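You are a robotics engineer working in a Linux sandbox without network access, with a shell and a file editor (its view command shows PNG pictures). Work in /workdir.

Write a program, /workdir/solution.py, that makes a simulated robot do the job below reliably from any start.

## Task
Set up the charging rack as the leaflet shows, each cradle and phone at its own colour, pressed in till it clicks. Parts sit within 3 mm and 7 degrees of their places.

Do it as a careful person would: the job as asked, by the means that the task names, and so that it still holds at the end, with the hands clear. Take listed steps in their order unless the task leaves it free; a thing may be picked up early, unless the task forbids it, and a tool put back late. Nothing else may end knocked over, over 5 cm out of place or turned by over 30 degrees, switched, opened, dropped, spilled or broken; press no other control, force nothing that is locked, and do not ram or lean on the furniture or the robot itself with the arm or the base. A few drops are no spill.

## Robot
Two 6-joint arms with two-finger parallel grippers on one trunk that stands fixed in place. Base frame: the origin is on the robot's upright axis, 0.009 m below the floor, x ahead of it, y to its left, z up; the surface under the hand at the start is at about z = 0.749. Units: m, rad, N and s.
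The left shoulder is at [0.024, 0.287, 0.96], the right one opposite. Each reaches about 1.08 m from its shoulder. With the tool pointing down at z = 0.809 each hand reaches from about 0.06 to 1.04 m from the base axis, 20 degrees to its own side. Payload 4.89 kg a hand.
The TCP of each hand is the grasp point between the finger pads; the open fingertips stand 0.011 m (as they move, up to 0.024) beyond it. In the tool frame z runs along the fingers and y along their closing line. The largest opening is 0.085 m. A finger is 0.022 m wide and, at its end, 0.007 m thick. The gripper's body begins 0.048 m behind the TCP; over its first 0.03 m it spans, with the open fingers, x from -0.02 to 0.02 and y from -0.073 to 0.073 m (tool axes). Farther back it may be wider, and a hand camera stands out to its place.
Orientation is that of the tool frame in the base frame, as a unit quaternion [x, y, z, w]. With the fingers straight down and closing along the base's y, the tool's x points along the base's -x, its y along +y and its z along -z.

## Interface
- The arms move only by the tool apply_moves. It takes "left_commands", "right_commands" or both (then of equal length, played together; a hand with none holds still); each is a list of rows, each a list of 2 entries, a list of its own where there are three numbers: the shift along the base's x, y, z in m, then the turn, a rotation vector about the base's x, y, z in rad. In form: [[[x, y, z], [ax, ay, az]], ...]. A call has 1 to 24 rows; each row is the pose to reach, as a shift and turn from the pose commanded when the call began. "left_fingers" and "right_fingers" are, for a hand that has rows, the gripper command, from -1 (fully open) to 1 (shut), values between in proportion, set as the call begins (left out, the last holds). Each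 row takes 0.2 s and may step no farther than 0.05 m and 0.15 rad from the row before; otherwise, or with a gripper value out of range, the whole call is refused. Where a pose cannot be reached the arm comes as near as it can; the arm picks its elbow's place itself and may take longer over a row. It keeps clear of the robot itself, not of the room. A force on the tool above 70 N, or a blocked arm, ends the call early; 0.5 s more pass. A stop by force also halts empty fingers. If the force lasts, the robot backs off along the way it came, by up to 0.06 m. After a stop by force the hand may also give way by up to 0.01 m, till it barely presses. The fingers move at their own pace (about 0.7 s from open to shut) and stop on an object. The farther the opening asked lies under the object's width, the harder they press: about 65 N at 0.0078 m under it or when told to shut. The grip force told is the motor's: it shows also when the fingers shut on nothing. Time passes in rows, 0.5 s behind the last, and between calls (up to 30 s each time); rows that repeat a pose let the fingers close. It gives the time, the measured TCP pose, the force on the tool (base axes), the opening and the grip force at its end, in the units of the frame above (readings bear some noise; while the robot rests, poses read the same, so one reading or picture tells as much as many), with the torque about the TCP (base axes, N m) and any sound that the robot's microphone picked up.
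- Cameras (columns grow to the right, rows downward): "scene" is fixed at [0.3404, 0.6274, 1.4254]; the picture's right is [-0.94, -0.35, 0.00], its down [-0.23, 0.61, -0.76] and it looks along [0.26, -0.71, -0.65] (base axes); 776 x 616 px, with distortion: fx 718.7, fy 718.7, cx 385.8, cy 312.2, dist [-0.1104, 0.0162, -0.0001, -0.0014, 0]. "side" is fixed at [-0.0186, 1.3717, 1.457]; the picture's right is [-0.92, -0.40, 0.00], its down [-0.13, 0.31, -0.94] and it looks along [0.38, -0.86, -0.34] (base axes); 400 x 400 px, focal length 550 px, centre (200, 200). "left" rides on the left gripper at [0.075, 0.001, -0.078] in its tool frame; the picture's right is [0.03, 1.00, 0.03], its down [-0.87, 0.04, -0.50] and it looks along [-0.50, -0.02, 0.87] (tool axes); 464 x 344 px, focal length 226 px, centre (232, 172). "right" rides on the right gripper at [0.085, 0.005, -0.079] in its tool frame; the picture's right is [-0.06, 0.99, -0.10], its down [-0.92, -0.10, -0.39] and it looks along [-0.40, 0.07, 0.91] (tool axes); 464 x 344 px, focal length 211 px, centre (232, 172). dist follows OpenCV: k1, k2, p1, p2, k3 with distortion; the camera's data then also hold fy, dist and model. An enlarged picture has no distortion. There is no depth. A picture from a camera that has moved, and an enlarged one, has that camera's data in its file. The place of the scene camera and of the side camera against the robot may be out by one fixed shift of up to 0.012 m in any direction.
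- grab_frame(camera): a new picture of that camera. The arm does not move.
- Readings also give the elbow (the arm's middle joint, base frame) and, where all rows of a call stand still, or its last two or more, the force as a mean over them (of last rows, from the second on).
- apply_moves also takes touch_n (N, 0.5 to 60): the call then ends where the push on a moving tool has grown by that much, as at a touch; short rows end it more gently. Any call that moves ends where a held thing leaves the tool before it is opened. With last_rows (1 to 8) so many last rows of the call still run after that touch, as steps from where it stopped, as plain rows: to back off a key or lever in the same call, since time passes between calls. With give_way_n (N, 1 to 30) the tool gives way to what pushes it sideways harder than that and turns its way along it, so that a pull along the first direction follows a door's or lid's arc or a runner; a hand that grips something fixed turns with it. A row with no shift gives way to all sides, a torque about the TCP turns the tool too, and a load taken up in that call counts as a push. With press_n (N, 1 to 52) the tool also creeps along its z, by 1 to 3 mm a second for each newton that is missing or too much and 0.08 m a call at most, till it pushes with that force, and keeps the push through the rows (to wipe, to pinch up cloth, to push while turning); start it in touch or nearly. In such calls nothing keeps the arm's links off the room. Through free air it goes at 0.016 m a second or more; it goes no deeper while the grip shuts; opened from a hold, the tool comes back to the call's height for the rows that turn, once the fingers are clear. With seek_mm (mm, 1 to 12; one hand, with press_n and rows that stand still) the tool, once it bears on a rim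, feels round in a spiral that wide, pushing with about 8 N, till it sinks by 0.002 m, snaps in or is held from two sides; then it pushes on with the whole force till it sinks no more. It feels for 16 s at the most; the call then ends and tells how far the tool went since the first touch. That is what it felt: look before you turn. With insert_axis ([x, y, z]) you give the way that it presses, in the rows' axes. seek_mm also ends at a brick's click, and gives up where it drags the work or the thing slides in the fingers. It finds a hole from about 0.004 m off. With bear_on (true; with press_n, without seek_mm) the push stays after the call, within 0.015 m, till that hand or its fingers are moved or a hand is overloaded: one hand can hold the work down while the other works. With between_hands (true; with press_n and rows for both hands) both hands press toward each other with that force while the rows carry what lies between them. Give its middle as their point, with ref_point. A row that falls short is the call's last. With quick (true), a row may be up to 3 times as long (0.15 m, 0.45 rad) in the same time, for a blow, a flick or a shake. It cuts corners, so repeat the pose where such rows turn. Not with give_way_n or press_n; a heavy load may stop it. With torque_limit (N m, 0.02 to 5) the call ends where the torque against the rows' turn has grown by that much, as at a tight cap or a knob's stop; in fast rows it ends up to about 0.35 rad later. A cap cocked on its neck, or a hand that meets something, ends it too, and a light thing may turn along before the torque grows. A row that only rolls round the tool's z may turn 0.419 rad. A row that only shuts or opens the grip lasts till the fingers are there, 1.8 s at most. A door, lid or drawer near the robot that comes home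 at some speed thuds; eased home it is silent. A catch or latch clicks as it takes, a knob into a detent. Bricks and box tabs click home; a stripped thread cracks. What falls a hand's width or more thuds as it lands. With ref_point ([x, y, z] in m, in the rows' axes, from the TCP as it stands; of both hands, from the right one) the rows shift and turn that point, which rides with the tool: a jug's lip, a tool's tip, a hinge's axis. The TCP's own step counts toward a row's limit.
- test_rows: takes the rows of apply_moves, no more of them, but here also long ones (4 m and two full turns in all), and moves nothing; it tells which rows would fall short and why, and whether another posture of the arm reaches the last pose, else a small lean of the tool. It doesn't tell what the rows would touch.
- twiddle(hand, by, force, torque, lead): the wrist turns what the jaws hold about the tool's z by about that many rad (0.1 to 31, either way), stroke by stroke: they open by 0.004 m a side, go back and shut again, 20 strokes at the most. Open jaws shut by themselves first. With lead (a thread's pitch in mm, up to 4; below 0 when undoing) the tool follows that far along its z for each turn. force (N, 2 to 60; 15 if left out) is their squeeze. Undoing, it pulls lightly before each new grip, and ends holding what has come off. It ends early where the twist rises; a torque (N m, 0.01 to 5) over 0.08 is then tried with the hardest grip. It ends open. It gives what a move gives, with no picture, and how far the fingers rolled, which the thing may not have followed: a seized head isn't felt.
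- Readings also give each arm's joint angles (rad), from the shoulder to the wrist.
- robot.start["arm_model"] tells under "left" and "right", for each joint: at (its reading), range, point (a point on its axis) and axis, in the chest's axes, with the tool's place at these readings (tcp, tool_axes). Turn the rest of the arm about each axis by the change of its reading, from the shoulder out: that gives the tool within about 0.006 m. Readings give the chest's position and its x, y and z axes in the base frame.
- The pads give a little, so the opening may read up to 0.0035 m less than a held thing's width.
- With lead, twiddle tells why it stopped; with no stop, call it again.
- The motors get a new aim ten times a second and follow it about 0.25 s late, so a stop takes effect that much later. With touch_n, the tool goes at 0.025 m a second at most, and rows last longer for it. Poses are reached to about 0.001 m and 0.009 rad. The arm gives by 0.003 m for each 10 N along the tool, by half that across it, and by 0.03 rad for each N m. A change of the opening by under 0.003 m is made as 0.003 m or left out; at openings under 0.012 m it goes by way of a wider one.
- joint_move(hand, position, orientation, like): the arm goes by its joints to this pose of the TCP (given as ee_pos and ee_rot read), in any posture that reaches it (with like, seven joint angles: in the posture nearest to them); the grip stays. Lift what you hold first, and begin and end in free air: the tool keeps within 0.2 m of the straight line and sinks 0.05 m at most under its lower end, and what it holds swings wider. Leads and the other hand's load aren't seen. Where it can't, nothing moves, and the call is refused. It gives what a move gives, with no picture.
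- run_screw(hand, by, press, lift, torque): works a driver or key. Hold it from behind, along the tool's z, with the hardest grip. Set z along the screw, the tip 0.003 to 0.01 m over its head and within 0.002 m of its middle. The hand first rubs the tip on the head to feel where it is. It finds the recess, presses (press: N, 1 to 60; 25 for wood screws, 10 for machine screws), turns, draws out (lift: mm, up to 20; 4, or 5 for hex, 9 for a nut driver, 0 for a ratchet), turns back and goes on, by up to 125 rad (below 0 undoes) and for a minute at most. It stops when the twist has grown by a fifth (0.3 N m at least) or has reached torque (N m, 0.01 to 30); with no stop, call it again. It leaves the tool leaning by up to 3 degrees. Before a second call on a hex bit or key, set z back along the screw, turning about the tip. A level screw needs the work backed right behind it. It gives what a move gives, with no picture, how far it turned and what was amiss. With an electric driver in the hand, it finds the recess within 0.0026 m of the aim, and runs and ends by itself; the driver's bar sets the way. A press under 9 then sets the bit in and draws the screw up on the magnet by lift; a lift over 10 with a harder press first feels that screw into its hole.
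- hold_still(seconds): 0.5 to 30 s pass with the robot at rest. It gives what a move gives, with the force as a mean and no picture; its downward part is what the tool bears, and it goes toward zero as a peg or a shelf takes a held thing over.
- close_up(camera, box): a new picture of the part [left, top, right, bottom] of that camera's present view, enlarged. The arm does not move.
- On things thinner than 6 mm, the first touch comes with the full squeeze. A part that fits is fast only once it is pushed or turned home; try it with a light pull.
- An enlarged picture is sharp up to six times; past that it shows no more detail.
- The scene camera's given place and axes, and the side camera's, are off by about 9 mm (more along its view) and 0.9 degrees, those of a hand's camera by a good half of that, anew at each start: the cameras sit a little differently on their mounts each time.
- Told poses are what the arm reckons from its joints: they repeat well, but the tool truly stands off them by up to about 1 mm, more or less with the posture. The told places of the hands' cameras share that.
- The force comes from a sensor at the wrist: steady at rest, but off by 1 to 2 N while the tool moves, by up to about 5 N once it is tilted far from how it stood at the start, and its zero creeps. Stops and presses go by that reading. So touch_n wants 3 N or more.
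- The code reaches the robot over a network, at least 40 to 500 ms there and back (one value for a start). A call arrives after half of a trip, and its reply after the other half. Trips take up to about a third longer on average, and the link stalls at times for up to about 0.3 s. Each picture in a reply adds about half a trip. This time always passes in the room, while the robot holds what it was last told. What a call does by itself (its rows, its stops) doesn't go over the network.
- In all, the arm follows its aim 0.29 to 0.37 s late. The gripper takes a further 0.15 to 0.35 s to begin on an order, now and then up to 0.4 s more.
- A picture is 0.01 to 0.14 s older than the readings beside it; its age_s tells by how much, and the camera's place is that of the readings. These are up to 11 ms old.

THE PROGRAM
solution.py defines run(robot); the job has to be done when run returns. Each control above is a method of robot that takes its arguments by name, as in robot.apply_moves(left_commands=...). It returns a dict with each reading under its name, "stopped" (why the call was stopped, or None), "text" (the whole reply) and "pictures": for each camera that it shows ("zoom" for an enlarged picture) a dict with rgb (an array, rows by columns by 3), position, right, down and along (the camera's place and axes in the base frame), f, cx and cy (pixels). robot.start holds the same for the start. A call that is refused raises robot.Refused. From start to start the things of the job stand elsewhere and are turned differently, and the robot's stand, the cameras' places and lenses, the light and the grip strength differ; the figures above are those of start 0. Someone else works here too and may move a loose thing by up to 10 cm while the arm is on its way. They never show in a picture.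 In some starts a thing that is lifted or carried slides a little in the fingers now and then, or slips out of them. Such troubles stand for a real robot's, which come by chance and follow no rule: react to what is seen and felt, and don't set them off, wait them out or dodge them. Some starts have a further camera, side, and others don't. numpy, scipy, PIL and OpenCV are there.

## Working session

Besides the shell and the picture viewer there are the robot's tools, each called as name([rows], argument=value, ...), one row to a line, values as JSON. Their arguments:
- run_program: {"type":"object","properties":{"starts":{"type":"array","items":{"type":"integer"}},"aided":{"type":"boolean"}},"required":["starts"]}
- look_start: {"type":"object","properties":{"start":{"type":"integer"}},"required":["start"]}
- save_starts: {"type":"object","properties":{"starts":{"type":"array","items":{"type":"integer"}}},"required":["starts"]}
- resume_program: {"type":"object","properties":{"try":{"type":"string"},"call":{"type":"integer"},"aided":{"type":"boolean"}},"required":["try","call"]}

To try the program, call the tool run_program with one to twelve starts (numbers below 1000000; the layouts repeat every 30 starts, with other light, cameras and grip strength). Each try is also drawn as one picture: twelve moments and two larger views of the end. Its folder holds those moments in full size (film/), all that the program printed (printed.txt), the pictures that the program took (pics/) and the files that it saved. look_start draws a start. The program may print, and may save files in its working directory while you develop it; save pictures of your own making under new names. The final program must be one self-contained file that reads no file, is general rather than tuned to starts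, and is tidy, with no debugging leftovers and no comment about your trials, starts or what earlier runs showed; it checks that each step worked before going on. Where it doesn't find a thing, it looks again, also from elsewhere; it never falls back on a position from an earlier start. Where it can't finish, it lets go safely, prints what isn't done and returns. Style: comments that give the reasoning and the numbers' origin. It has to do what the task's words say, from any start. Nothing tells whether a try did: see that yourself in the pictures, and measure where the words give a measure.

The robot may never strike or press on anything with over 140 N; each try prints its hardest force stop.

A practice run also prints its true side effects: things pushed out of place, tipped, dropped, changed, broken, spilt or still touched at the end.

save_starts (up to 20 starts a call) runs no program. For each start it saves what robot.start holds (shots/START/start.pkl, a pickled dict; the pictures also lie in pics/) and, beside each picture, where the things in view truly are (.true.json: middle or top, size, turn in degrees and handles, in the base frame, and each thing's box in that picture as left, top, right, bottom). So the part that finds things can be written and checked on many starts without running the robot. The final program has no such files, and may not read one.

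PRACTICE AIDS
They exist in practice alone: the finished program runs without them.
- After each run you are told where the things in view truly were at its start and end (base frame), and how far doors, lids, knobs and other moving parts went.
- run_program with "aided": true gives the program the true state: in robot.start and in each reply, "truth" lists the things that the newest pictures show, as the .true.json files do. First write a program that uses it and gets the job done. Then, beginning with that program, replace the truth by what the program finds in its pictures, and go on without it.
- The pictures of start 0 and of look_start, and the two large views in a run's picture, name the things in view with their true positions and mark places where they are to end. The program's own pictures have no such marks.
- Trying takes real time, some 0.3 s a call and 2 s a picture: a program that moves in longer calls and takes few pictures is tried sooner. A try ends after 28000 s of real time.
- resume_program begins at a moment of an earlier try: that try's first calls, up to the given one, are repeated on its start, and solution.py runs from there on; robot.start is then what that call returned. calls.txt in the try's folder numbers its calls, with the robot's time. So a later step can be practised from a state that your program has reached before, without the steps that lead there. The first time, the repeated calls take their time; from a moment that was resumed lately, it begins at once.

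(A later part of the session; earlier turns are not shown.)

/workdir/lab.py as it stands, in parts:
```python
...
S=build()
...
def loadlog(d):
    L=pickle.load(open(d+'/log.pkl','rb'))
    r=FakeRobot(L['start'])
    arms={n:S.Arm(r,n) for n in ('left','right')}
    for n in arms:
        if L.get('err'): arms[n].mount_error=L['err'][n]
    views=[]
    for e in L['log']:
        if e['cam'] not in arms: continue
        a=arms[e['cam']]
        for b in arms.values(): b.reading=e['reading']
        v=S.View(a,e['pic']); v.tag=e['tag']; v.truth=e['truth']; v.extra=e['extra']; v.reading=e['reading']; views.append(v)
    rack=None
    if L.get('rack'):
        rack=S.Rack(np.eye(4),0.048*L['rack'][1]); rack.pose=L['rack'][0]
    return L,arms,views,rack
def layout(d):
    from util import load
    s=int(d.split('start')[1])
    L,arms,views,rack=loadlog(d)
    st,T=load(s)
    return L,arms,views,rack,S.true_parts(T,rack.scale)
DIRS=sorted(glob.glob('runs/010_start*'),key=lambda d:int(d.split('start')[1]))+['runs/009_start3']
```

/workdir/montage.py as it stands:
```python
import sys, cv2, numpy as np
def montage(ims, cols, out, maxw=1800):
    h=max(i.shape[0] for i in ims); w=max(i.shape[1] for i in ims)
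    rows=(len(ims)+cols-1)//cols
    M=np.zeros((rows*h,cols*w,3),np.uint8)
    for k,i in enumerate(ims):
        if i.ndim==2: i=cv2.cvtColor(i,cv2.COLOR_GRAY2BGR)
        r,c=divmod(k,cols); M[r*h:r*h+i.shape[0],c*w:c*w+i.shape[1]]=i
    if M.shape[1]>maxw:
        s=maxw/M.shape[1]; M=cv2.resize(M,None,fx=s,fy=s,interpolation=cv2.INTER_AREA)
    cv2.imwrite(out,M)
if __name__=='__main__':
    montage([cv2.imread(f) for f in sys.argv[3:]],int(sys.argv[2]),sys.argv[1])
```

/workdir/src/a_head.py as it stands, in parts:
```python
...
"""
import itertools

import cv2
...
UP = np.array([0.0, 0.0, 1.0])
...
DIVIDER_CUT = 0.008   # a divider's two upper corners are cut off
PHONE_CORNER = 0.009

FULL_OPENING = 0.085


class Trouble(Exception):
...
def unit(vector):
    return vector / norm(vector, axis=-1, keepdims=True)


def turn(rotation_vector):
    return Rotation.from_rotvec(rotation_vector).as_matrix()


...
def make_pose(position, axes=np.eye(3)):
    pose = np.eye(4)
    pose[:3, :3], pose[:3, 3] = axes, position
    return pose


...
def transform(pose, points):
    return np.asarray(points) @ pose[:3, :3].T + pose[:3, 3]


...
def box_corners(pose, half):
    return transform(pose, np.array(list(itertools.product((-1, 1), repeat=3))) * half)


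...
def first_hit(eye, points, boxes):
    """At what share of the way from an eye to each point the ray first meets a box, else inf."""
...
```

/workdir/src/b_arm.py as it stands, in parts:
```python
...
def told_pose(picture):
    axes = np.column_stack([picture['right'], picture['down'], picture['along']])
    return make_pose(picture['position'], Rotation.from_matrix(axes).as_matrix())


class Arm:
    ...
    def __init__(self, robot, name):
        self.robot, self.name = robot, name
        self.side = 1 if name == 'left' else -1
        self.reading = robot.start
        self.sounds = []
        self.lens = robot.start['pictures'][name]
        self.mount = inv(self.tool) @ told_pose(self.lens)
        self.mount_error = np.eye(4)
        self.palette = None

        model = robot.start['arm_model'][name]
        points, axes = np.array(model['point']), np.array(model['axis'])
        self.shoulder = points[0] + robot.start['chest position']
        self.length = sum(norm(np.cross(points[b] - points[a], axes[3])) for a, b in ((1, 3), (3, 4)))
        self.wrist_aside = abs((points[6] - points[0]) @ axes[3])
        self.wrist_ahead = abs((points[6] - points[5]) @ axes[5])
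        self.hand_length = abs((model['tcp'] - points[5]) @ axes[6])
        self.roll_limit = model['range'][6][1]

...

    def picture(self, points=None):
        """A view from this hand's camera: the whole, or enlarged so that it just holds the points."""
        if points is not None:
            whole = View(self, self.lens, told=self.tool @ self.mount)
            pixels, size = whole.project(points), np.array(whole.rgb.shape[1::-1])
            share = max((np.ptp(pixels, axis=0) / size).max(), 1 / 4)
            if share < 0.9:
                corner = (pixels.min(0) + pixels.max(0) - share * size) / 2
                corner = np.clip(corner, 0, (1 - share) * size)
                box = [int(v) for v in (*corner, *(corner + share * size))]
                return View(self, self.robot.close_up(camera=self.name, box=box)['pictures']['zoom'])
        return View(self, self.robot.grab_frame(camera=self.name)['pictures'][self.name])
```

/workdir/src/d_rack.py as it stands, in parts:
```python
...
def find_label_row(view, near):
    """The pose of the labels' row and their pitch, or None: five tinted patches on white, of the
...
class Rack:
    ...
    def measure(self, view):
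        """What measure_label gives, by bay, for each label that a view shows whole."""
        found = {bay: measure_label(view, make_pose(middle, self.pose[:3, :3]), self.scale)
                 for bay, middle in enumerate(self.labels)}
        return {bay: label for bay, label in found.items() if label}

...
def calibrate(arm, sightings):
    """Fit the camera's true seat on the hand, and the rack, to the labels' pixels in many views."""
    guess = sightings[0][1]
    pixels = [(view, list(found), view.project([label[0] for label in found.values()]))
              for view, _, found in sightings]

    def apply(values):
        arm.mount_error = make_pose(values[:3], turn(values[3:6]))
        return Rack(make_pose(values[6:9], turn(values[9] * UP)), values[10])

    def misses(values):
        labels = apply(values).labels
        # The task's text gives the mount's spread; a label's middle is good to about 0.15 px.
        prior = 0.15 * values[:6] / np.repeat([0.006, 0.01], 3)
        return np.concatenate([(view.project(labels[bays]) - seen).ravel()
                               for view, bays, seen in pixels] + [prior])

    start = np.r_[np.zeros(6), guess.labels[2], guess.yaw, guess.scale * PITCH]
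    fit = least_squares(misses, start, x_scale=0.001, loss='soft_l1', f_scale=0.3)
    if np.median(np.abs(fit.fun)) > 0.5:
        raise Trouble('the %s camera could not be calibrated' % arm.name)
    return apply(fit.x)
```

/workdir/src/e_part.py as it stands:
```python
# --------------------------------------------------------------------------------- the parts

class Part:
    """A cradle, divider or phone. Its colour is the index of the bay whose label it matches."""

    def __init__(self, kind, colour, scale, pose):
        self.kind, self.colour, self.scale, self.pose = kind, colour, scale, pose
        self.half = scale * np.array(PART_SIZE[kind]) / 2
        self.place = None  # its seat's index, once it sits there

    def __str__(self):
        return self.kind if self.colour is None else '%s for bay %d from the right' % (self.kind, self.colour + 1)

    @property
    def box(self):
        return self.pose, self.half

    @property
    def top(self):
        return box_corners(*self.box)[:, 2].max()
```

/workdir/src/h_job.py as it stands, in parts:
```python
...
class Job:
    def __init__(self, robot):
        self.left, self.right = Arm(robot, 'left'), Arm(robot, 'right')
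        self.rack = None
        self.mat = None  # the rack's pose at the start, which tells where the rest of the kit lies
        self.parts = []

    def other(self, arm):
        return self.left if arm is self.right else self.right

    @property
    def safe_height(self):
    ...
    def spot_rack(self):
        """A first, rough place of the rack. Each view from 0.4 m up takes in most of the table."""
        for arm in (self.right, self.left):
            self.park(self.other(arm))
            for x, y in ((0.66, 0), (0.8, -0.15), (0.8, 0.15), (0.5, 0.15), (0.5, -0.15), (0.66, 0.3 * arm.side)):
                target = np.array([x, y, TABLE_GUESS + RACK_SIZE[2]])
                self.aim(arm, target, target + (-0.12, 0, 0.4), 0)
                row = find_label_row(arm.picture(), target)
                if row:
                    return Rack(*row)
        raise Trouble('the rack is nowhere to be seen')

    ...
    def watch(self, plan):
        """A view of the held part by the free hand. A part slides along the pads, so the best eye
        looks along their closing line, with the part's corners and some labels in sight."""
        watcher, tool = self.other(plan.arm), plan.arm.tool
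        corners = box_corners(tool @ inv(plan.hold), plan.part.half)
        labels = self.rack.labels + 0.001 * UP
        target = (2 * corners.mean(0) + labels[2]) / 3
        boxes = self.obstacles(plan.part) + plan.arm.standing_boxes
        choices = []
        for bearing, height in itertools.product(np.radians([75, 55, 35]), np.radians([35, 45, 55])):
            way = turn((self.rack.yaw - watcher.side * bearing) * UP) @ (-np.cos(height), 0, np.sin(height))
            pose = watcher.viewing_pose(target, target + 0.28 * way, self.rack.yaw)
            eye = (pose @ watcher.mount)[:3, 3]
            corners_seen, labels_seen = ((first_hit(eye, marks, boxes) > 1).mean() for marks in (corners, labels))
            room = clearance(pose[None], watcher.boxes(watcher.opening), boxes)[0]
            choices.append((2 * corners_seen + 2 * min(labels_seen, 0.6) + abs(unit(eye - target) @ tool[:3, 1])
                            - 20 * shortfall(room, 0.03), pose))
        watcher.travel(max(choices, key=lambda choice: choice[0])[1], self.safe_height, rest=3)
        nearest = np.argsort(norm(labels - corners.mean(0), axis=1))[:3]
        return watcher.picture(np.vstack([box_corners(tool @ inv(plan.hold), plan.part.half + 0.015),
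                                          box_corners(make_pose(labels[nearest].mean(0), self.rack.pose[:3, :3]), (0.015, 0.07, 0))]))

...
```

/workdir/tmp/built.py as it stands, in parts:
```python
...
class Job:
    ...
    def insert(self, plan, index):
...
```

View /workdir/tmp/m.png

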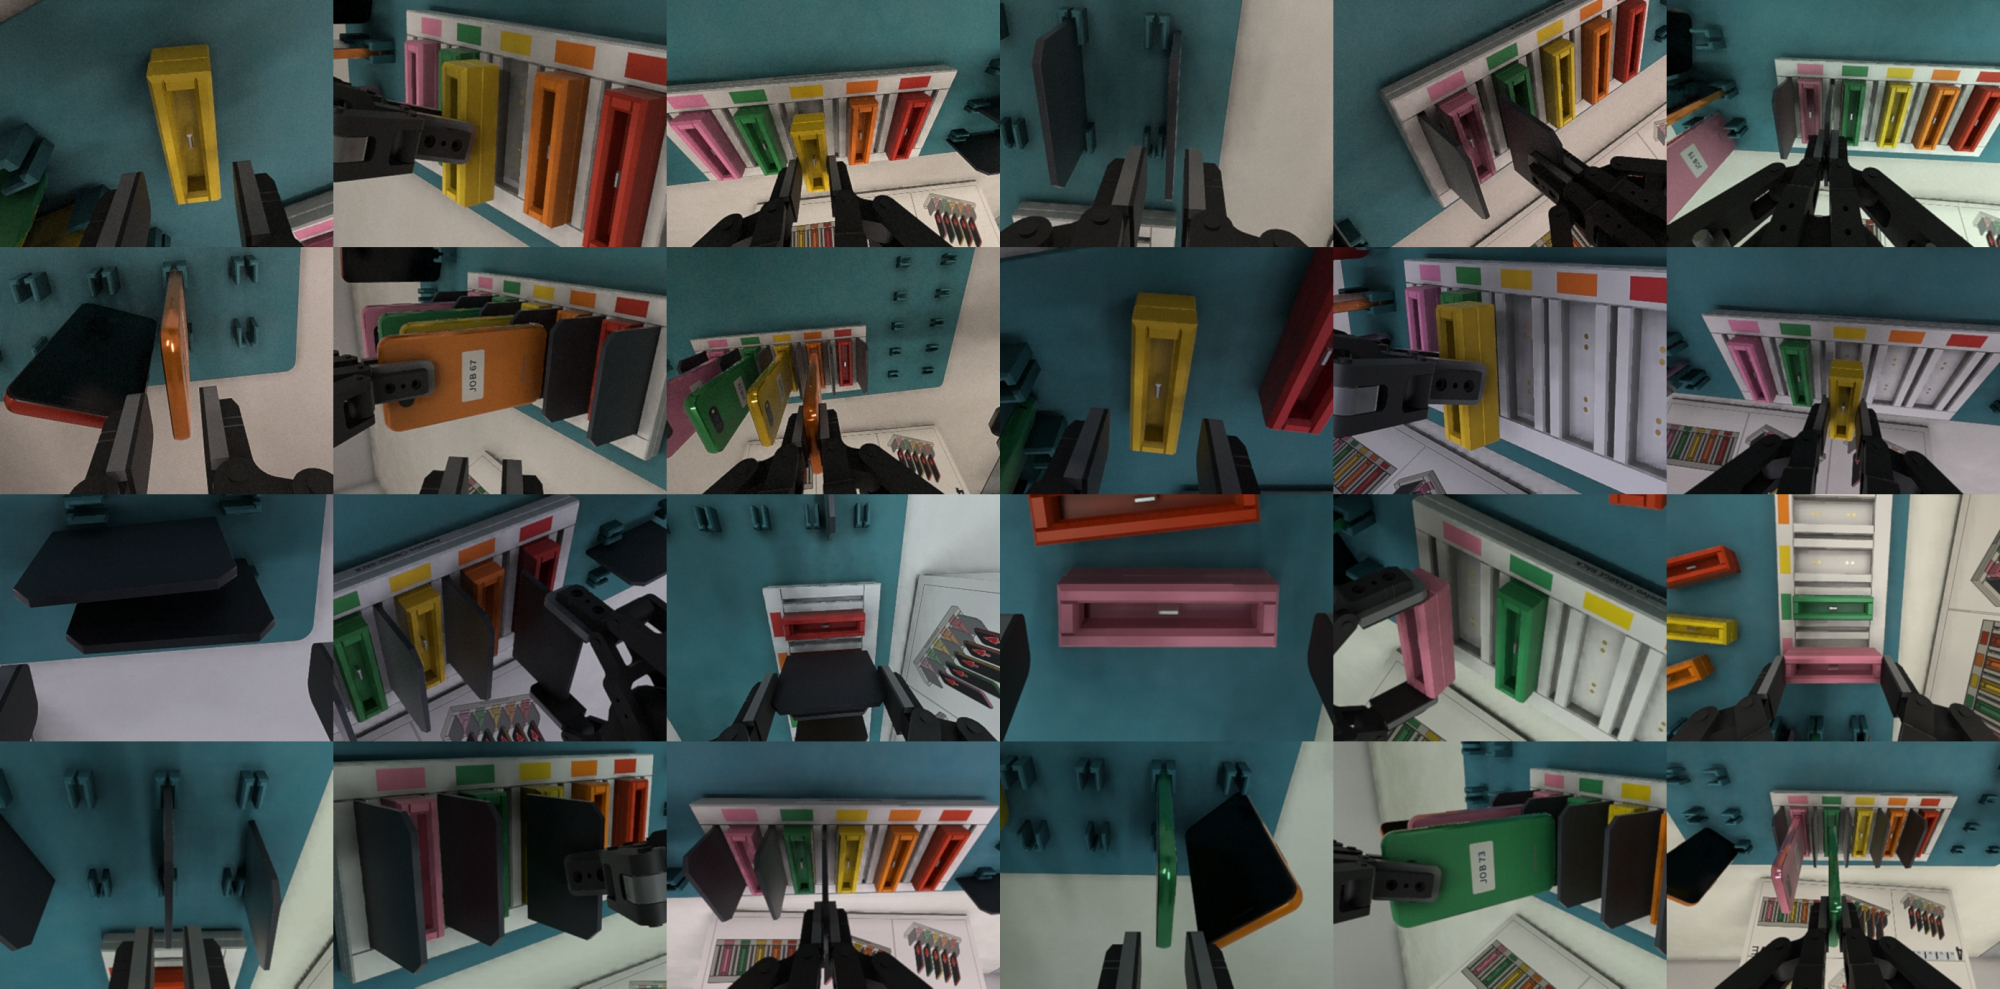

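```bash
cd /workdir && python3 - <<'EOF'
s=open('src/a_head.py').read()
s=s.replace("import itertools\n","import functools\nimport itertools\n")
open('src/a_head.py','w').write(s)
EOF
cat > src/c_view.py <<'EOF'

# ---------------------------------------------------------------------------------- pictures

def ramp(value, zero_at, one_at):
    return np.clip((value - zero_at) / (one_at - zero_at), 0, 1)


def chroma(rgb):
    """A colour as a complex number: its angle is the hue, its size how far it is from grey."""
    return rgb @ np.exp(2j * np.pi * np.arange(3) / 3).astype(np.complex64)


class View:
    """A picture from a hand's camera, with where it was taken from and where the hands stood."""

    def __init__(self, arm, picture, told=None):
        self.arm = arm
        self.hands = arm.standing_boxes + arm.partner.standing_boxes
        self.rgb = picture['rgb'].astype(np.float32)
        self.focal = picture['f']
        self.centre = np.array([picture['cx'], picture['cy']]) - 0.5  # pixel centres at integers
        self.told = told_pose(picture) if told is None else told

    @property
    def pose(self):
        return self.told @ self.arm.mount_error

    def project(self, points):
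        local = transform(inv(self.pose), points)
        return self.centre + self.focal * local[..., :2] / np.maximum(local[..., 2:], 0.005)

    def sample(self, image, points, outside=0.0):
        """An image of this view's size, read where a two-dimensional array of points appears."""
        return cv2.remap(image, self.project(points).astype(np.float32), None, cv2.INTER_LINEAR,
                         borderMode=cv2.BORDER_CONSTANT, borderValue=(outside,) * 4)

    @functools.cached_property
    def hand_mask(self):
        height, width = self.rgb.shape[:2]
        pixels = np.dstack(np.meshgrid(np.arange(1.5, width, 4), np.arange(1.5, height, 4)))
        rays = np.dstack([(pixels - self.centre) / self.focal, np.ones(pixels.shape[:2])])
        grown = [(pose, half + 0.001) for pose, half in self.hands]
        hit = np.isfinite(first_hit(self.pose[:3, 3], transform(self.pose, rays), grown))
        return cv2.resize(np.float32(hit), (width, height)) > 0.3

    @functools.cached_property
    def balanced(self):
        """The colours scaled so that the rack's white reads 1. The exposure changes with every
        picture and is read off the teal mat, whose green is half as bright as that white."""
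        rgb = cv2.GaussianBlur(self.rgb, (0, 0), 0.8) / self.arm.white
        teal = (rgb[..., 1:].min(2) > 1.35 * rgb[..., 0]) & (rgb[..., 1] > 0.15)
        return rgb * (0.48 / np.percentile(rgb[teal, 1], 70) if teal.mean() > 0.02 else 1)

    def likeness(self, colour):
        """How much each pixel looks like a label's colour, or like the dividers' dark grey for
        None: 0 to 1, or NaN where a hand is in the way."""
        rgb = self.balanced
        tint, value = chroma(rgb), rgb.max(2)
        if colour is None:
            like = ramp(np.abs(tint), 0.17, 0.04) * ramp(value, 0.75, 0.35)
        else:
            # The nearest hue wins. Besides the labels there is the mat's teal, at 187 degrees.
            off = np.abs(np.angle(tint[..., None] / np.append(self.arm.hues, np.exp(3.26j))))
            lead = np.delete(off, colour, 2).min(2) - off[..., colour]
            like = ramp(lead, -0.15, 0.15) * ramp(np.abs(tint) / (value + 0.1), 0.1, 0.25)
        return np.where(self.hand_mask, np.nan, like).astype(np.float32)


EOF
python3 - <<'EOF'
s=open('/workdir/src/b_arm.py').read()
s=s.replace("        self.palette = None\n","        self.white = self.hues = None  # of the rack and its labels, as this camera shows them\n        self.partner = None\n")
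old=s[s.index("    def picture(self"):]
new='''    def picture(self, points):
        """A view from this hand's camera, enlarged so that it just holds the points. Even a whole
        one is taken as a close-up, since those have a colour cast of their own."""
        whole = View(self, self.lens, told=self.tool @ self.mount)
        pixels, size = whole.project(points), np.array(whole.rgb.shape[1::-1])
        share = np.clip((np.ptp(pixels, axis=0) / size).max(), 0.25, 0.98)
        corner = np.clip((pixels.min(0) + pixels.max(0) - share * size) / 2, 0, (1 - share) * size)
        box = [int(v) for v in (*corner, *(corner + share * size))]
        return View(self, self.robot.close_up(camera=self.name, box=box)['pictures']['zoom'])

'''
s=s.replace(old,new)
open('/workdir/src/b_arm.py','w').write(s)
s=open('/workdir/src/d_rack.py').read()
s=s.replace('''    return apply(fit.x)
''','''    seen = [[found[bay] for _, _, found in sightings if bay in found] for bay in range(5)]
    arm.white = np.median([white for bay in seen for _, _, white in bay], 0)
    arm.hues = chroma(np.array([np.median([colour / white for _, colour, white in bay], 0) for bay in seen]))
    return apply(fit.x)
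''').replace('''"""Fit the camera's true seat on the hand, and the rack, to the labels' pixels in many views."""''','''"""Fit the camera's true seat on the hand, and the rack, to the labels' pixels in many views,
    and note how that camera shows their colours."""''')
open('/workdir/src/d_rack.py','w').write(s)
s=open('/workdir/src/h_job.py').read()
s=s.replace('''    def other(self, arm):
        return self.left if arm is self.right else self.right

''','')
s=s.replace("self.other(plan.arm)","plan.arm.partner").replace("self.other(arm)","arm.partner")
s=s.replace("        self.rack = None\n","        self.left.partner, self.right.partner = self.right, self.left\n        self.rack = None\n")
s=s.replace("find_label_row(arm.picture(), target)","find_label_row(arm.picture(box_corners(make_pose(target), (0.25, 0.35, 0))), target)")
open('/workdir/src/h_job.py','w').write(s)
s=open('/workdir/lab.py').read()
s=s.replace("    for n in arms:\n","    arms['left'].partner,arms['right'].partner=arms['right'],arms['left']\n    for n in arms:\n",1)
s=s.replace("    return L,arms,views,rack\n",'''        for a in arms.values():
            mine=[v for v in views if v.arm is a]
            for v in mine: v.zoom=abs(v.focal-a.lens['f'])>1
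            F=[rack.measure(v) for v in mine if v.tag=='cal' and v.zoom]
            a.white=np.median([x[2] for f in F for x in f.values()],0)
            a.hues=S.chroma(np.array([np.median([f[b][1]/f[b][2] for f in F if b in f],0) for b in range(5)]))
            def teal(vs):
                px=np.concatenate([v.rgb[::4,::4].reshape(-1,3) for v in vs]); return np.median(px[(px[:,1:].min(1)>1.3*px[:,0])&(px[:,1]>40)],0)
            full=[v for v in mine if not v.zoom]
            if full:   # old logs: give whole frames the close-ups' cast
                g=teal([v for v in mine if v.zoom])/teal(full)
                for v in full: v.rgb=v.rgb*np.float32(g/g[1])
    return L,arms,views,rack
''',1)
open('/workdir/lab.py','w').write(s)
EOF
cat > t3.py <<'EOF'
from lab import *
COL=np.array([(255,120,200),(0,200,0),(255,255,0),(255,140,0),(255,0,0),(90,130,255)],float)
def vis(v):
    F=np.dstack([v.likeness(c) for c in (0,1,2,3,4,None)])
    im=np.nan_to_num(F)@COL; im[np.isnan(F[...,0])]=70
    return np.uint8(np.clip(im,0,255))[...,::-1]
def bgr(v): return np.uint8(np.clip(v.balanced*200,0,255))[...,::-1].copy()
if __name__=='__main__':
    ims=[]
    for s,picks in ((1,(('divider',2),('phone',1))),(5,(('divider',2),('phone',1))),(14,(('phone',1),('cradle',3)))):
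        L,arms,views,rack=loadlog(f'runs/010_start{s}')
        for tag,k in picks:
            v=[v for v in views if v.tag==tag][k]; ims+=[bgr(v),vis(v)]
    for s,picks in ((0,(('watch',4),('watch',9),('watch',17))),(12,(('watch',1),('watch',8),('own',17))),(10,(('watch',11),('own',11),('again',9)))):
        L,arms,views,rack=loadlog(f'runs/013_start{s}')
        for tag,k in picks:
            v=[v for v in views if v.tag==tag][k]; ims+=[bgr(v),vis(v)]
    montage(ims,6,'tmp/m.png',2000)
EOF
python3 t3.py
```

```text
(no output)
```

View /workdir/tmp/m.png

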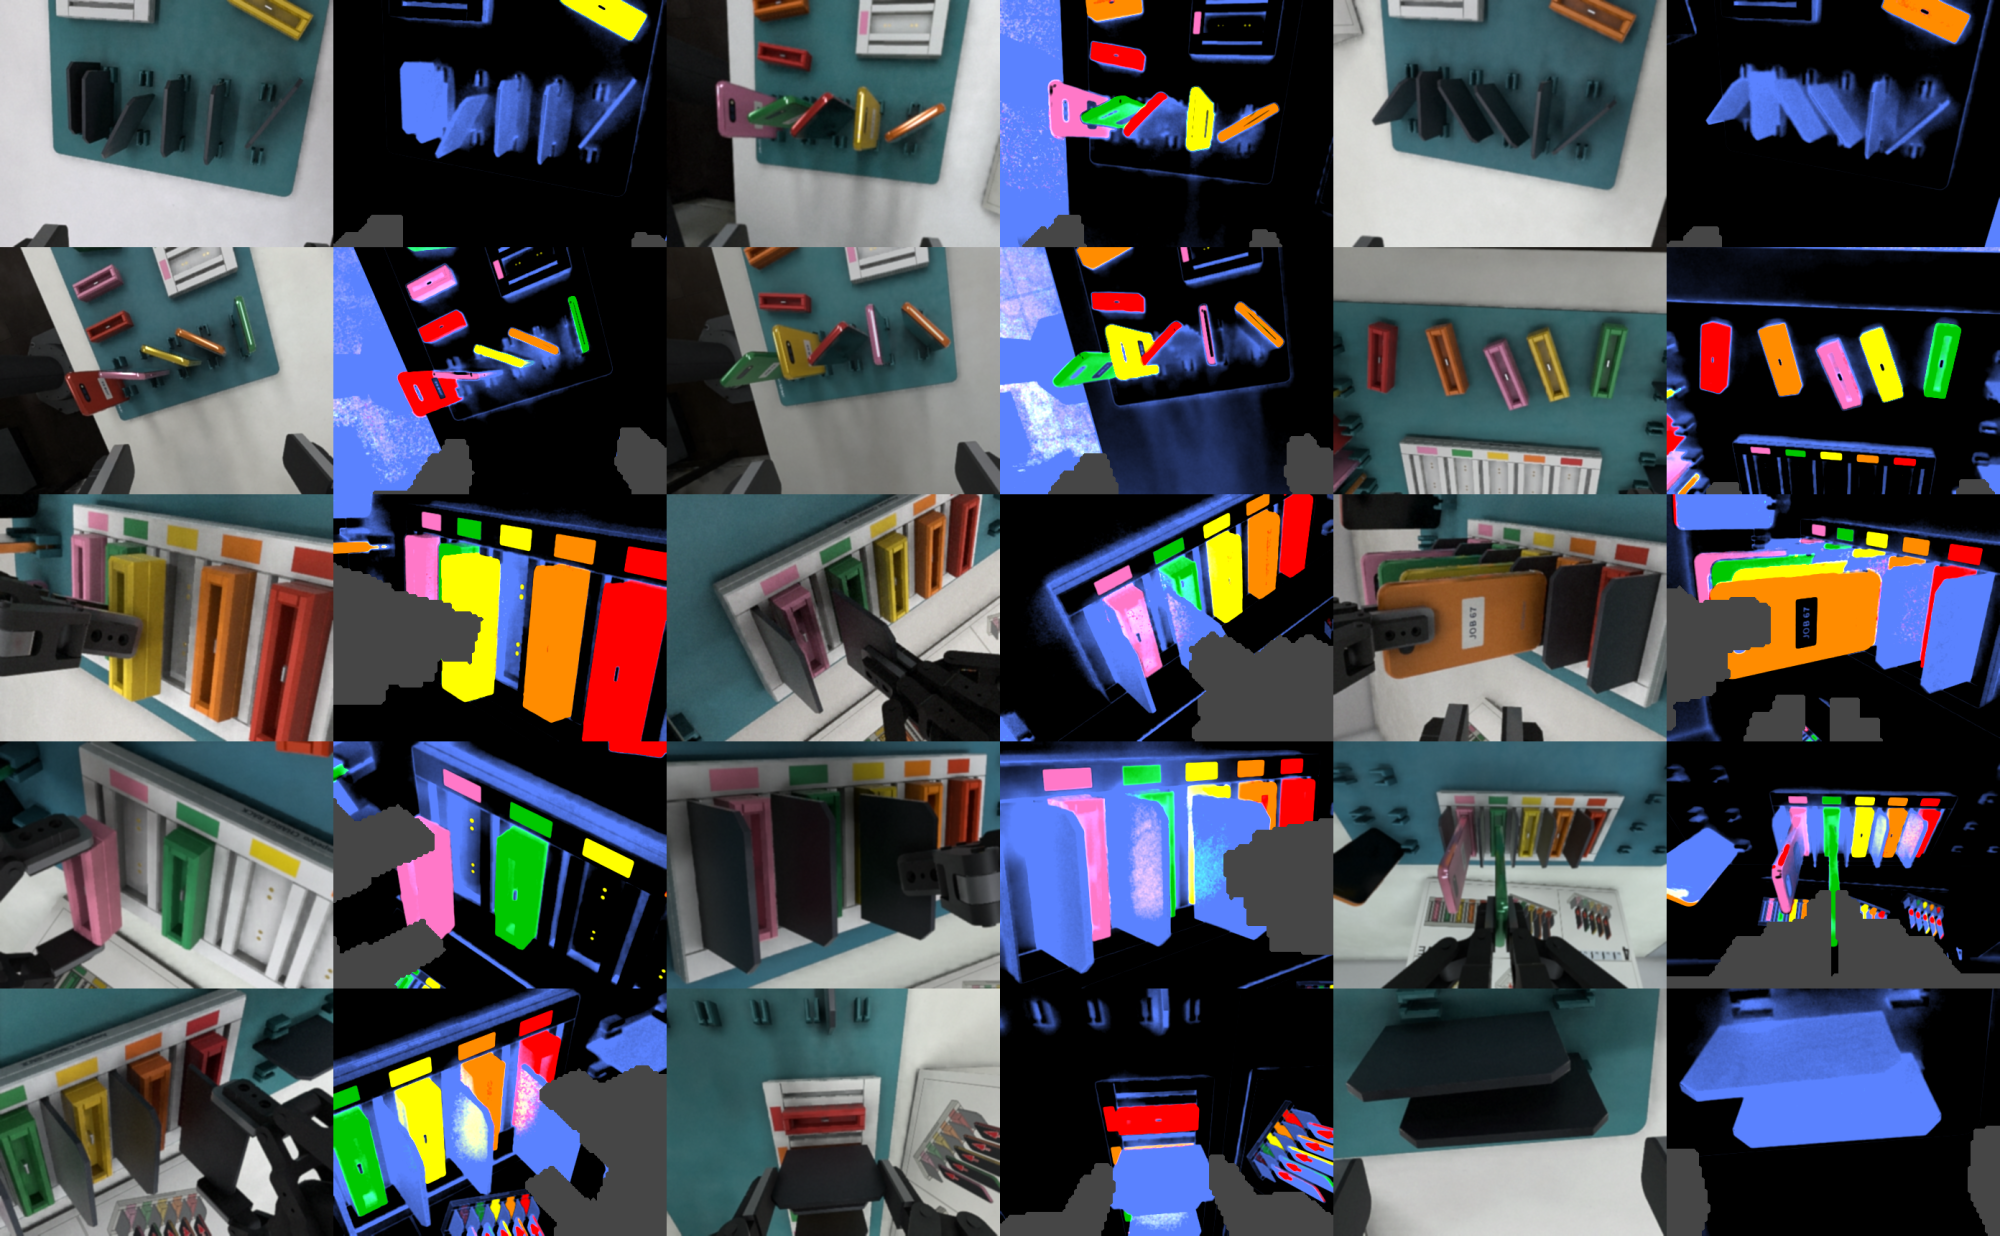

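```bash
cd /workdir && python3 - <<'EOF'
s=open('src/a_head.py').read()
s=s.replace('''    pose = np.eye(4)
    pose[:3, :3], pose[:3, 3] = axes, position
    return pose''','''    pose = np.zeros(axes.shape[:-2] + (4, 4))
    pose[..., :3, :3], pose[..., :3, 3], pose[..., 3, 3] = axes, position, 1
    return pose''')
s=s.replace('''    return np.asarray(points) @ pose[:3, :3].T + pose[:3, 3]''','''    """Points of any shape by one pose, or a list of points by each of many poses."""
    origin = pose[:3, 3] if pose.ndim == 2 else pose[:, None, :3, 3]
    return np.asarray(points) @ pose[..., :3, :3].swapaxes(-1, -2) + origin''')
s=s.replace("FULL_OPENING = 0.085\n","FULL_OPENING = 0.085\nRANDOM = np.random.default_rng(0)\n")
s=s.replace("PHONE_CORNER = 0.009\n","PHONE_CORNER = 0.009\nPHONE_BEVEL = 0.002\n")
open('src/a_head.py','w').write(s)
s=open('src/e_part.py').read().rstrip('\n')+'''

    @property
    def bevel(self):
        return PHONE_BEVEL if self.kind == 'phone' else 0

    @functools.cached_property
    def edges(self):
        """The edges of the prism that is left inside the bevel, in pieces of up to 0.008 m: each
        piece's middle, its run, and the normals of the two faces that meet there."""
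        x, y, z = self.half - self.bevel
        if self.kind == 'cradle':
            profile = [(y, z), (-y, z), (-y, -z), (y, -z)]
        elif self.kind == 'divider':
            cut = self.scale * DIVIDER_CUT
            profile = [(y, z - cut), (y - cut, z), (cut - y, z), (-y, z - cut), (-y, -z), (y, -z)]
        else:
            radius = self.scale * PHONE_CORNER - self.bevel
            angles = np.radians(np.add.outer([0, 90, 180, 270], [1, 30, 60, 89]).ravel())
            outward = np.column_stack([np.cos(angles), np.sin(angles)])
            profile = np.sign(outward) * (y - radius, z - radius) + radius * outward
        corners, across = np.insert(profile, 0, 0, axis=1), np.array([1.0, 0, 0])
        ahead = np.roll(corners, -1, axis=0)
        normals = unit(np.cross(ahead - corners, across))
        edges = []
        for corner, next_corner, normal, last_normal in zip(corners, ahead, normals, np.roll(normals, 1, axis=0)):
            edges += [(corner + x * face, next_corner - corner, face, normal) for face in (across, -across)]
            edges.append((corner - x * across, 2 * x * across, last_normal, normal))
        pieces = [(start + (k + 0.5) * run / count, run / count, first, second)
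                  for start, run, first, second in edges
                  for count in [int(norm(run) / 0.008) + 1] for k in range(count)]
        return np.array(pieces).swapaxes(0, 1)


'''
open('src/e_part.py','w').write(s)
EOF
cat > src/f_find.py <<'EOF'
STANDING = np.array([0.002, 0.003, 0, 0, 0, 0.06])
TUMBLED = np.array([0.003, 0.003, 0.003, 0.08, 0.08, 0.08])


class Match:
    """Fits a part's outline to some views."""

    def __init__(self, part, views, others):
        """The other parts, where they could be mistaken for this one, are blanked out."""
        self.part, self.views, self.images = part, views, []
        for view in views:
            like = view.likeness(part.colour)
            for other in others:
                if other.colour == part.colour or (part.kind, other.kind) == ('divider', 'phone'):
                    pixels = view.project(transform(other.pose, other.edges[0] * (1 + 0.001 / other.half)))
                    cv2.fillConvexPoly(like, cv2.convexHull(np.int32(pixels + 0.5)), np.nan)
            self.images.append(np.dstack([np.log(view.balanced + 0.06), like]).astype(np.float32))

    def likeness(self, points):
        """For each view, how much the points look like the part."""
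        return np.array([view.sample(image[..., 3], points, np.nan) for view, image in zip(self.views, self.images)])

    def score(self, poses, reach):
        """For each pose, how clearly the pictures change from part to something else along its
        outline, looking so far to either side: about 0 for nothing and 1 at best."""
        middles, runs, first, second = self.part.edges
        total = weight = 0
        for view, image in zip(self.views, self.images):
            rays = middles - (view.pose[:3, 3] - poses[:, None, :3, 3]) @ poses[:, :3, :3]
            distance = norm(rays, axis=2)
            outward = np.cross(runs, rays)
            length = norm(outward, axis=2) + 1e-12
            outward *= (np.sign((outward * (first + second)).sum(2)) / length)[..., None]
            # An edge is on the outline where one of its faces looks at the camera and one away.
            length *= ((rays * first).sum(2) * (rays * second).sum(2) < 0) / distance
            step = max(reach, distance.mean() / view.focal)
            inner, outer = (view.sample(image, transform(poses, middles + (self.part.bevel + way) * outward), np.nan)
                            for way in (-step, step))
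            change = inner - outer
            evidence = (change[..., 3] + inner[..., 3] * np.tanh(norm(change[..., :3], axis=2) / 0.8)) / 2
            total += np.nansum(length * evidence, 1)
            weight += (length * np.where(np.isnan(evidence), 0.15, 1)).sum(1)
        return total / weight

    def refine(self, pose, spread, rounds=14):
        """The best score and pose near a guess, whose spread is given in its own frame (shift, then
        turn). Each round draws poses round the best of the round before."""
        def poses(steps):
            return pose @ make_pose(steps[:, :3] * spread[:3], turn(steps[:, 3:] * spread[3:]))

        count = 25 * np.count_nonzero(spread)
        middle, covariance = np.zeros(6), np.eye(6)
        for reach in np.geomspace(0.002, 0.0004, rounds):
            steps = RANDOM.multivariate_normal(middle, covariance, count)
            # A slight pull towards the guess settles what the pictures leave open.
            merit = self.score(poses(steps), reach) - 0.002 * (steps[:, spread > 0] ** 2).sum(1)
            best = steps[np.argsort(-merit)[:count // 7]] - middle
            middle, covariance = middle + best.mean(0), 0.3 * covariance + 0.7 * best.T @ best / len(best)
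        found = poses(middle[None])
        return self.score(found, 0.0015)[0], found[0]

    def search(self, centre, standing):
        """The best score and pose anywhere within 0.2 m of a spot on the mat. Guesses pin a point
        of the part's edges to a spot that looks like the part from all sides."""
        marks, height = self.part.edges[0], self.part.half[2]
        if standing:
            pins = marks[marks[:, 2] > marks[:, 2].max() - 0.0005] * (0, 1, 1)
            low = high = height + pins[0, 2]
            axes = turn(RANDOM.uniform(0, np.pi, (8000, 1)) * UP)
        else:
            pins, low, high = marks, 0, 0.08
            axes = Rotation.random(30000, RANDOM).as_matrix()
        spots = centre + RANDOM.uniform((-0.2, -0.2, low), (0.2, 0.2, high), (400, 400, 3))
        votes = np.nansum(self.likeness(spots) - 0.5, 0)
        spots = spots[votes >= votes.max() - 0.3 * abs(votes.max())]
        poses = make_pose(RANDOM.choice(spots, len(axes)) - (axes @ RANDOM.choice(pins, len(axes))[..., None])[..., 0], axes)
        poses = poses[poses[:, 2, 3] - np.abs(poses[:, 2, :3]) @ self.part.half > centre[2] - 0.012]
        votes = np.nan_to_num(self.likeness(transform(poses, marks[::len(marks) // 14])), nan=0.5).mean((0, 2))
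        poses = poses[np.argsort(-votes)[:1500]]
        spread = STANDING if standing else TUMBLED
        scores = self.score(poses, 0.002)
        # Many guesses climb a little each, and ever fewer of them further.
        for keep in (200, 100, 50, 25, 12, 6):
            poses = poses[np.argsort(-scores)[:keep]]
            steps = RANDOM.normal(size=(800 // keep, 6)) * spread * np.linspace(0, 1, 800 // keep)[:, None] ** 0.5
            tries = poses[:, None] @ make_pose(steps[:, :3], turn(steps[:, 3:]))
            scores = self.score(tries.reshape(-1, 4, 4), 0.002).reshape(len(poses), -1)
            poses, scores = tries[np.arange(len(poses)), scores.argmax(1)], scores.max(1)
        return self.refine(poses[scores.argmax()], spread)


EOF
cat > t4.py <<'EOF'
from lab import *
import time
np.set_printoptions(precision=1,suppress=True,linewidth=250)
def err(pose,truths):
    t=min(truths,key=lambda t:np.linalg.norm(t.pose[:3,3]-pose[:3,3]))
    d=np.linalg.inv(t.pose)@pose
    return d[:3,3]*1000,(np.degrees(np.arctan2(d[1,0],d[0,0]))+90)%180-90,np.degrees(np.arccos(min(1,abs(d[2,2]))))
def job(d):
    L,arms,views,rack,truth=layout(d); t0=time.time(); out=[]
    for kind,c in (('cradle', (-0.15, 0, 0)),('divider', (-0.07, 0.22, 0)), ('phone', (-0.07, -0.22, 0))):
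        vs=[v for v in views if v.tag==kind]; found=[]; R=[]
        for col in ([None]*7 if kind=='divider' else range(5)):
            p=S.Part(kind,col,rack.scale,None)
            sc,p.pose=S.Match(p,vs,found).search(S.transform(rack.pose,c),STAND)
            found.append(p); e=err(p.pose,[t for t in truth if t.kind==kind and t.colour==col]); R.append([sc*100,*e[0],e[1],e[2]])
        R=np.array(R); G=R[:6]
        out.append('%s sc%s e%s'%(kind[0],R[:,0].round().astype(int),np.abs(G[:,1:]).max(0)[[0,1,3] if STAND else slice(None)]))
    return d[9:]+' %.0fs '%(time.time()-t0)+' '.join(out)
STAND=len(sys.argv)<2
if __name__=='__main__':
    cv2.setNumThreads(1)
    from multiprocessing import Pool
    with Pool(2) as P:
        for r in P.imap(job,DIRS if STAND else DIRS[:4]): print(r,flush=True)
EOF
export OMP_NUM_THREADS=1 OPENBLAS_NUM_THREADS=1; time python3 t4.py
```

```text
start0 27s c sc[52 67 92 89 82] e[0.9099 0.9803 0.3771] d sc[54 49 43 42 40 39 37] e[ 82.5998 105.0584  18.3302] p sc[33 37 46 44 43] e[1.3378 2.1346 0.9347]
start1 27s c sc[62 62 90 91 90] e[1.0368 1.3936 0.3803] d sc[64 47 46 43 42 40 44] e[1.0981 1.069  0.4094] p sc[40 40 49 61 43] e[0.9071 0.8265 1.7028]
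start2 27s c sc[61 71 91 89 86] e[0.7109 0.9331 0.8306] d sc[58 48 54 47 45 43 39] e[0.4839 1.5333 0.7411] p sc[42 46 44 46 57] e[0.5831 0.773  1.1375]
start4 28s c sc[64 68 93 90 85] e[0.9498 0.8166 0.4356] d sc[54 53 47 45 41 44 36] e[78.2975 55.5651 41.1542] p sc[37 39 49 62 32] e[0.5855 2.2782 0.8785]
start5 27s c sc[65 60 90 88 87] e[0.7383 0.5444 0.5573] d sc[49 41 39 39 37 36 35] e[135.6648   7.2387  41.0715] p sc[32 27 53 58 68] e[0.5997 1.509  0.8083]
start6 27s c sc[50 50 91 92 83] e[2.0499 0.5973 0.4098] d sc[54 48 40 40 36 35 39] e[0.4251 0.7751 0.5927] p sc[36 47 57 54 41] e[0.8946 0.8177 0.8032]
start7 27s c sc[53 64 93 89 83] e[0.5283 1.8921 1.9585] d sc[54 49 41 42 40 40 33] e[1.3444 1.0141 0.409 ] p sc[36 44 55 42 48] e[0.901  1.4851 0.9571]
start8 27s c sc[56 70 92 91 85] e[0.6764 0.6951 0.3472] d sc[49 47 44 42 42 41 41] e[1.4614 0.6912 0.6829] p sc[41 48 48 56 42] e[1.5288 0.9422 1.1385]
start12 26s c sc[74 54 93 93 87] e[1.0078 0.4269 0.9006] d sc[49 48 41 40 38 34 40] e[0.8549 0.9748 0.7587] p sc[29 26 72 35 36] e[0.8998 1.4663 0.5602]
start14 26s c sc[67 73 90 90 90] e[0.881  0.6249 0.7402] d sc[50 51 43 41 40 39 38] e[0.62   1.2586 0.4581] p sc[34 46 61 42 52] e[0.5564 1.2743 1.334 ]
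start15 25s c sc[57 71 90 87 77] e[0.4239 0.5929 0.4904] d sc[53 38 45 39 38 37 33] e[1.0224 1.3862 0.8775] p sc[23 39 40 52 55] e[1.0941 1.0449 0.5692]
start17 25s c sc[59 58 87 80 75] e[1.6597 0.6652 0.9732] d sc[58 55 43 42 41 39 37] e[1.7282 1.7616 0.9622] p sc[28 46 54 60 58] e[1.4428 0.8702 1.0568]
start3 25s c sc[54 70 92 89 85] e[1.5197 0.8372 0.7199] d sc[55 44 43 40 35 34 37] e[0.8967 1.1767 0.5942] p sc[46 46 55 45 43] e[0.751  1.6578 0.7504]
real	3m6.918s
user	5m42.792s
sys	0m2.145s
```

```bash
cd /workdir && cat >> lab.py <<'EOF'
def bgr(v,g=260): return np.uint8(np.clip(v.balanced,0,None)**0.75*g*0.9).clip(0,255)[...,::-1].copy() if 0 else np.uint8(np.clip(np.clip(v.balanced,0,None)**0.75*g*0.9,0,255))[...,::-1].copy()
def draw(v,parts,k=2,cols=None):
    im=cv2.resize(bgr(v),None,fx=k,fy=k,interpolation=cv2.INTER_CUBIC)
    for i,p in enumerate(parts):
        m,r,a,b=p.edges; ray=m-S.transform(np.linalg.inv(p.pose),v.pose[:3,3])
        on=(ray*a).sum(1)*(ray*b).sum(1)<0; o=S.unit(np.cross(r,ray)); o*=np.sign((o*(a+b)).sum(1))[:,None]
        for q,w in zip((m+p.bevel*o)[on],r[on]):
            e=(v.project(S.transform(p.pose,[q-w/4,q+w/4]))+0.5)*k-0.5
            if np.abs(e).max()<5000: cv2.line(im,tuple(np.int32(e[0]*16)),tuple(np.int32(e[1]*16)),cols[i] if cols else (0,255,255),1,cv2.LINE_AA,4)
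    return im
EOF
cat > t5.py <<'EOF'
from lab import *
ims=[]
for s in (0,5):
    L,arms,views,rack,truth=layout(f'runs/010_start{s}')
    vs=[v for v in views if v.tag=='divider']; found=[]
    for i in range(7):
        p=S.Part('divider',None,rack.scale,None)
        sc,p.pose=S.Match(p,vs,found).search(S.transform(rack.pose,(-0.07,0.22,0)),True); found.append(p); print(sc,S.transform(np.linalg.inv(rack.pose),p.pose[:3,3]))
    ims+=[draw(vs[k],found,2) for k in (0,2)]
montage(ims,2,'tmp/m.png',1856)
EOF
python3 t5.py
```

```text
0.5443847725726643 [0.0503 0.2158 0.0285]
0.4901008975847643 [-0.1638  0.205   0.0285]
0.4348109386665802 [-0.0047  0.2194  0.0285]
0.42347765327341697 [-0.1072  0.2312  0.0285]
0.3976755747714944 [-0.0506  0.2326  0.0285]
0.3676548507951586 [-0.1364  0.2192  0.0285]
0.3919453606347051 [-0.2742  0.2771  0.0285]
0.48963908358838626 [-0.1776  0.2149  0.028 ]
0.40969760046628173 [-0.1351  0.2148  0.028 ]
0.3923112157345373 [0.0363 0.2152 0.028 ]
0.3948159569202928 [-0.2753  0.3089  0.028 ]
0.3696566869831073 [-0.0057  0.2153  0.028 ]
0.3576774507906615 [-0.0917  0.2154  0.028 ]
0.35387534366379864 [-0.0487  0.2152  0.028 ]
```

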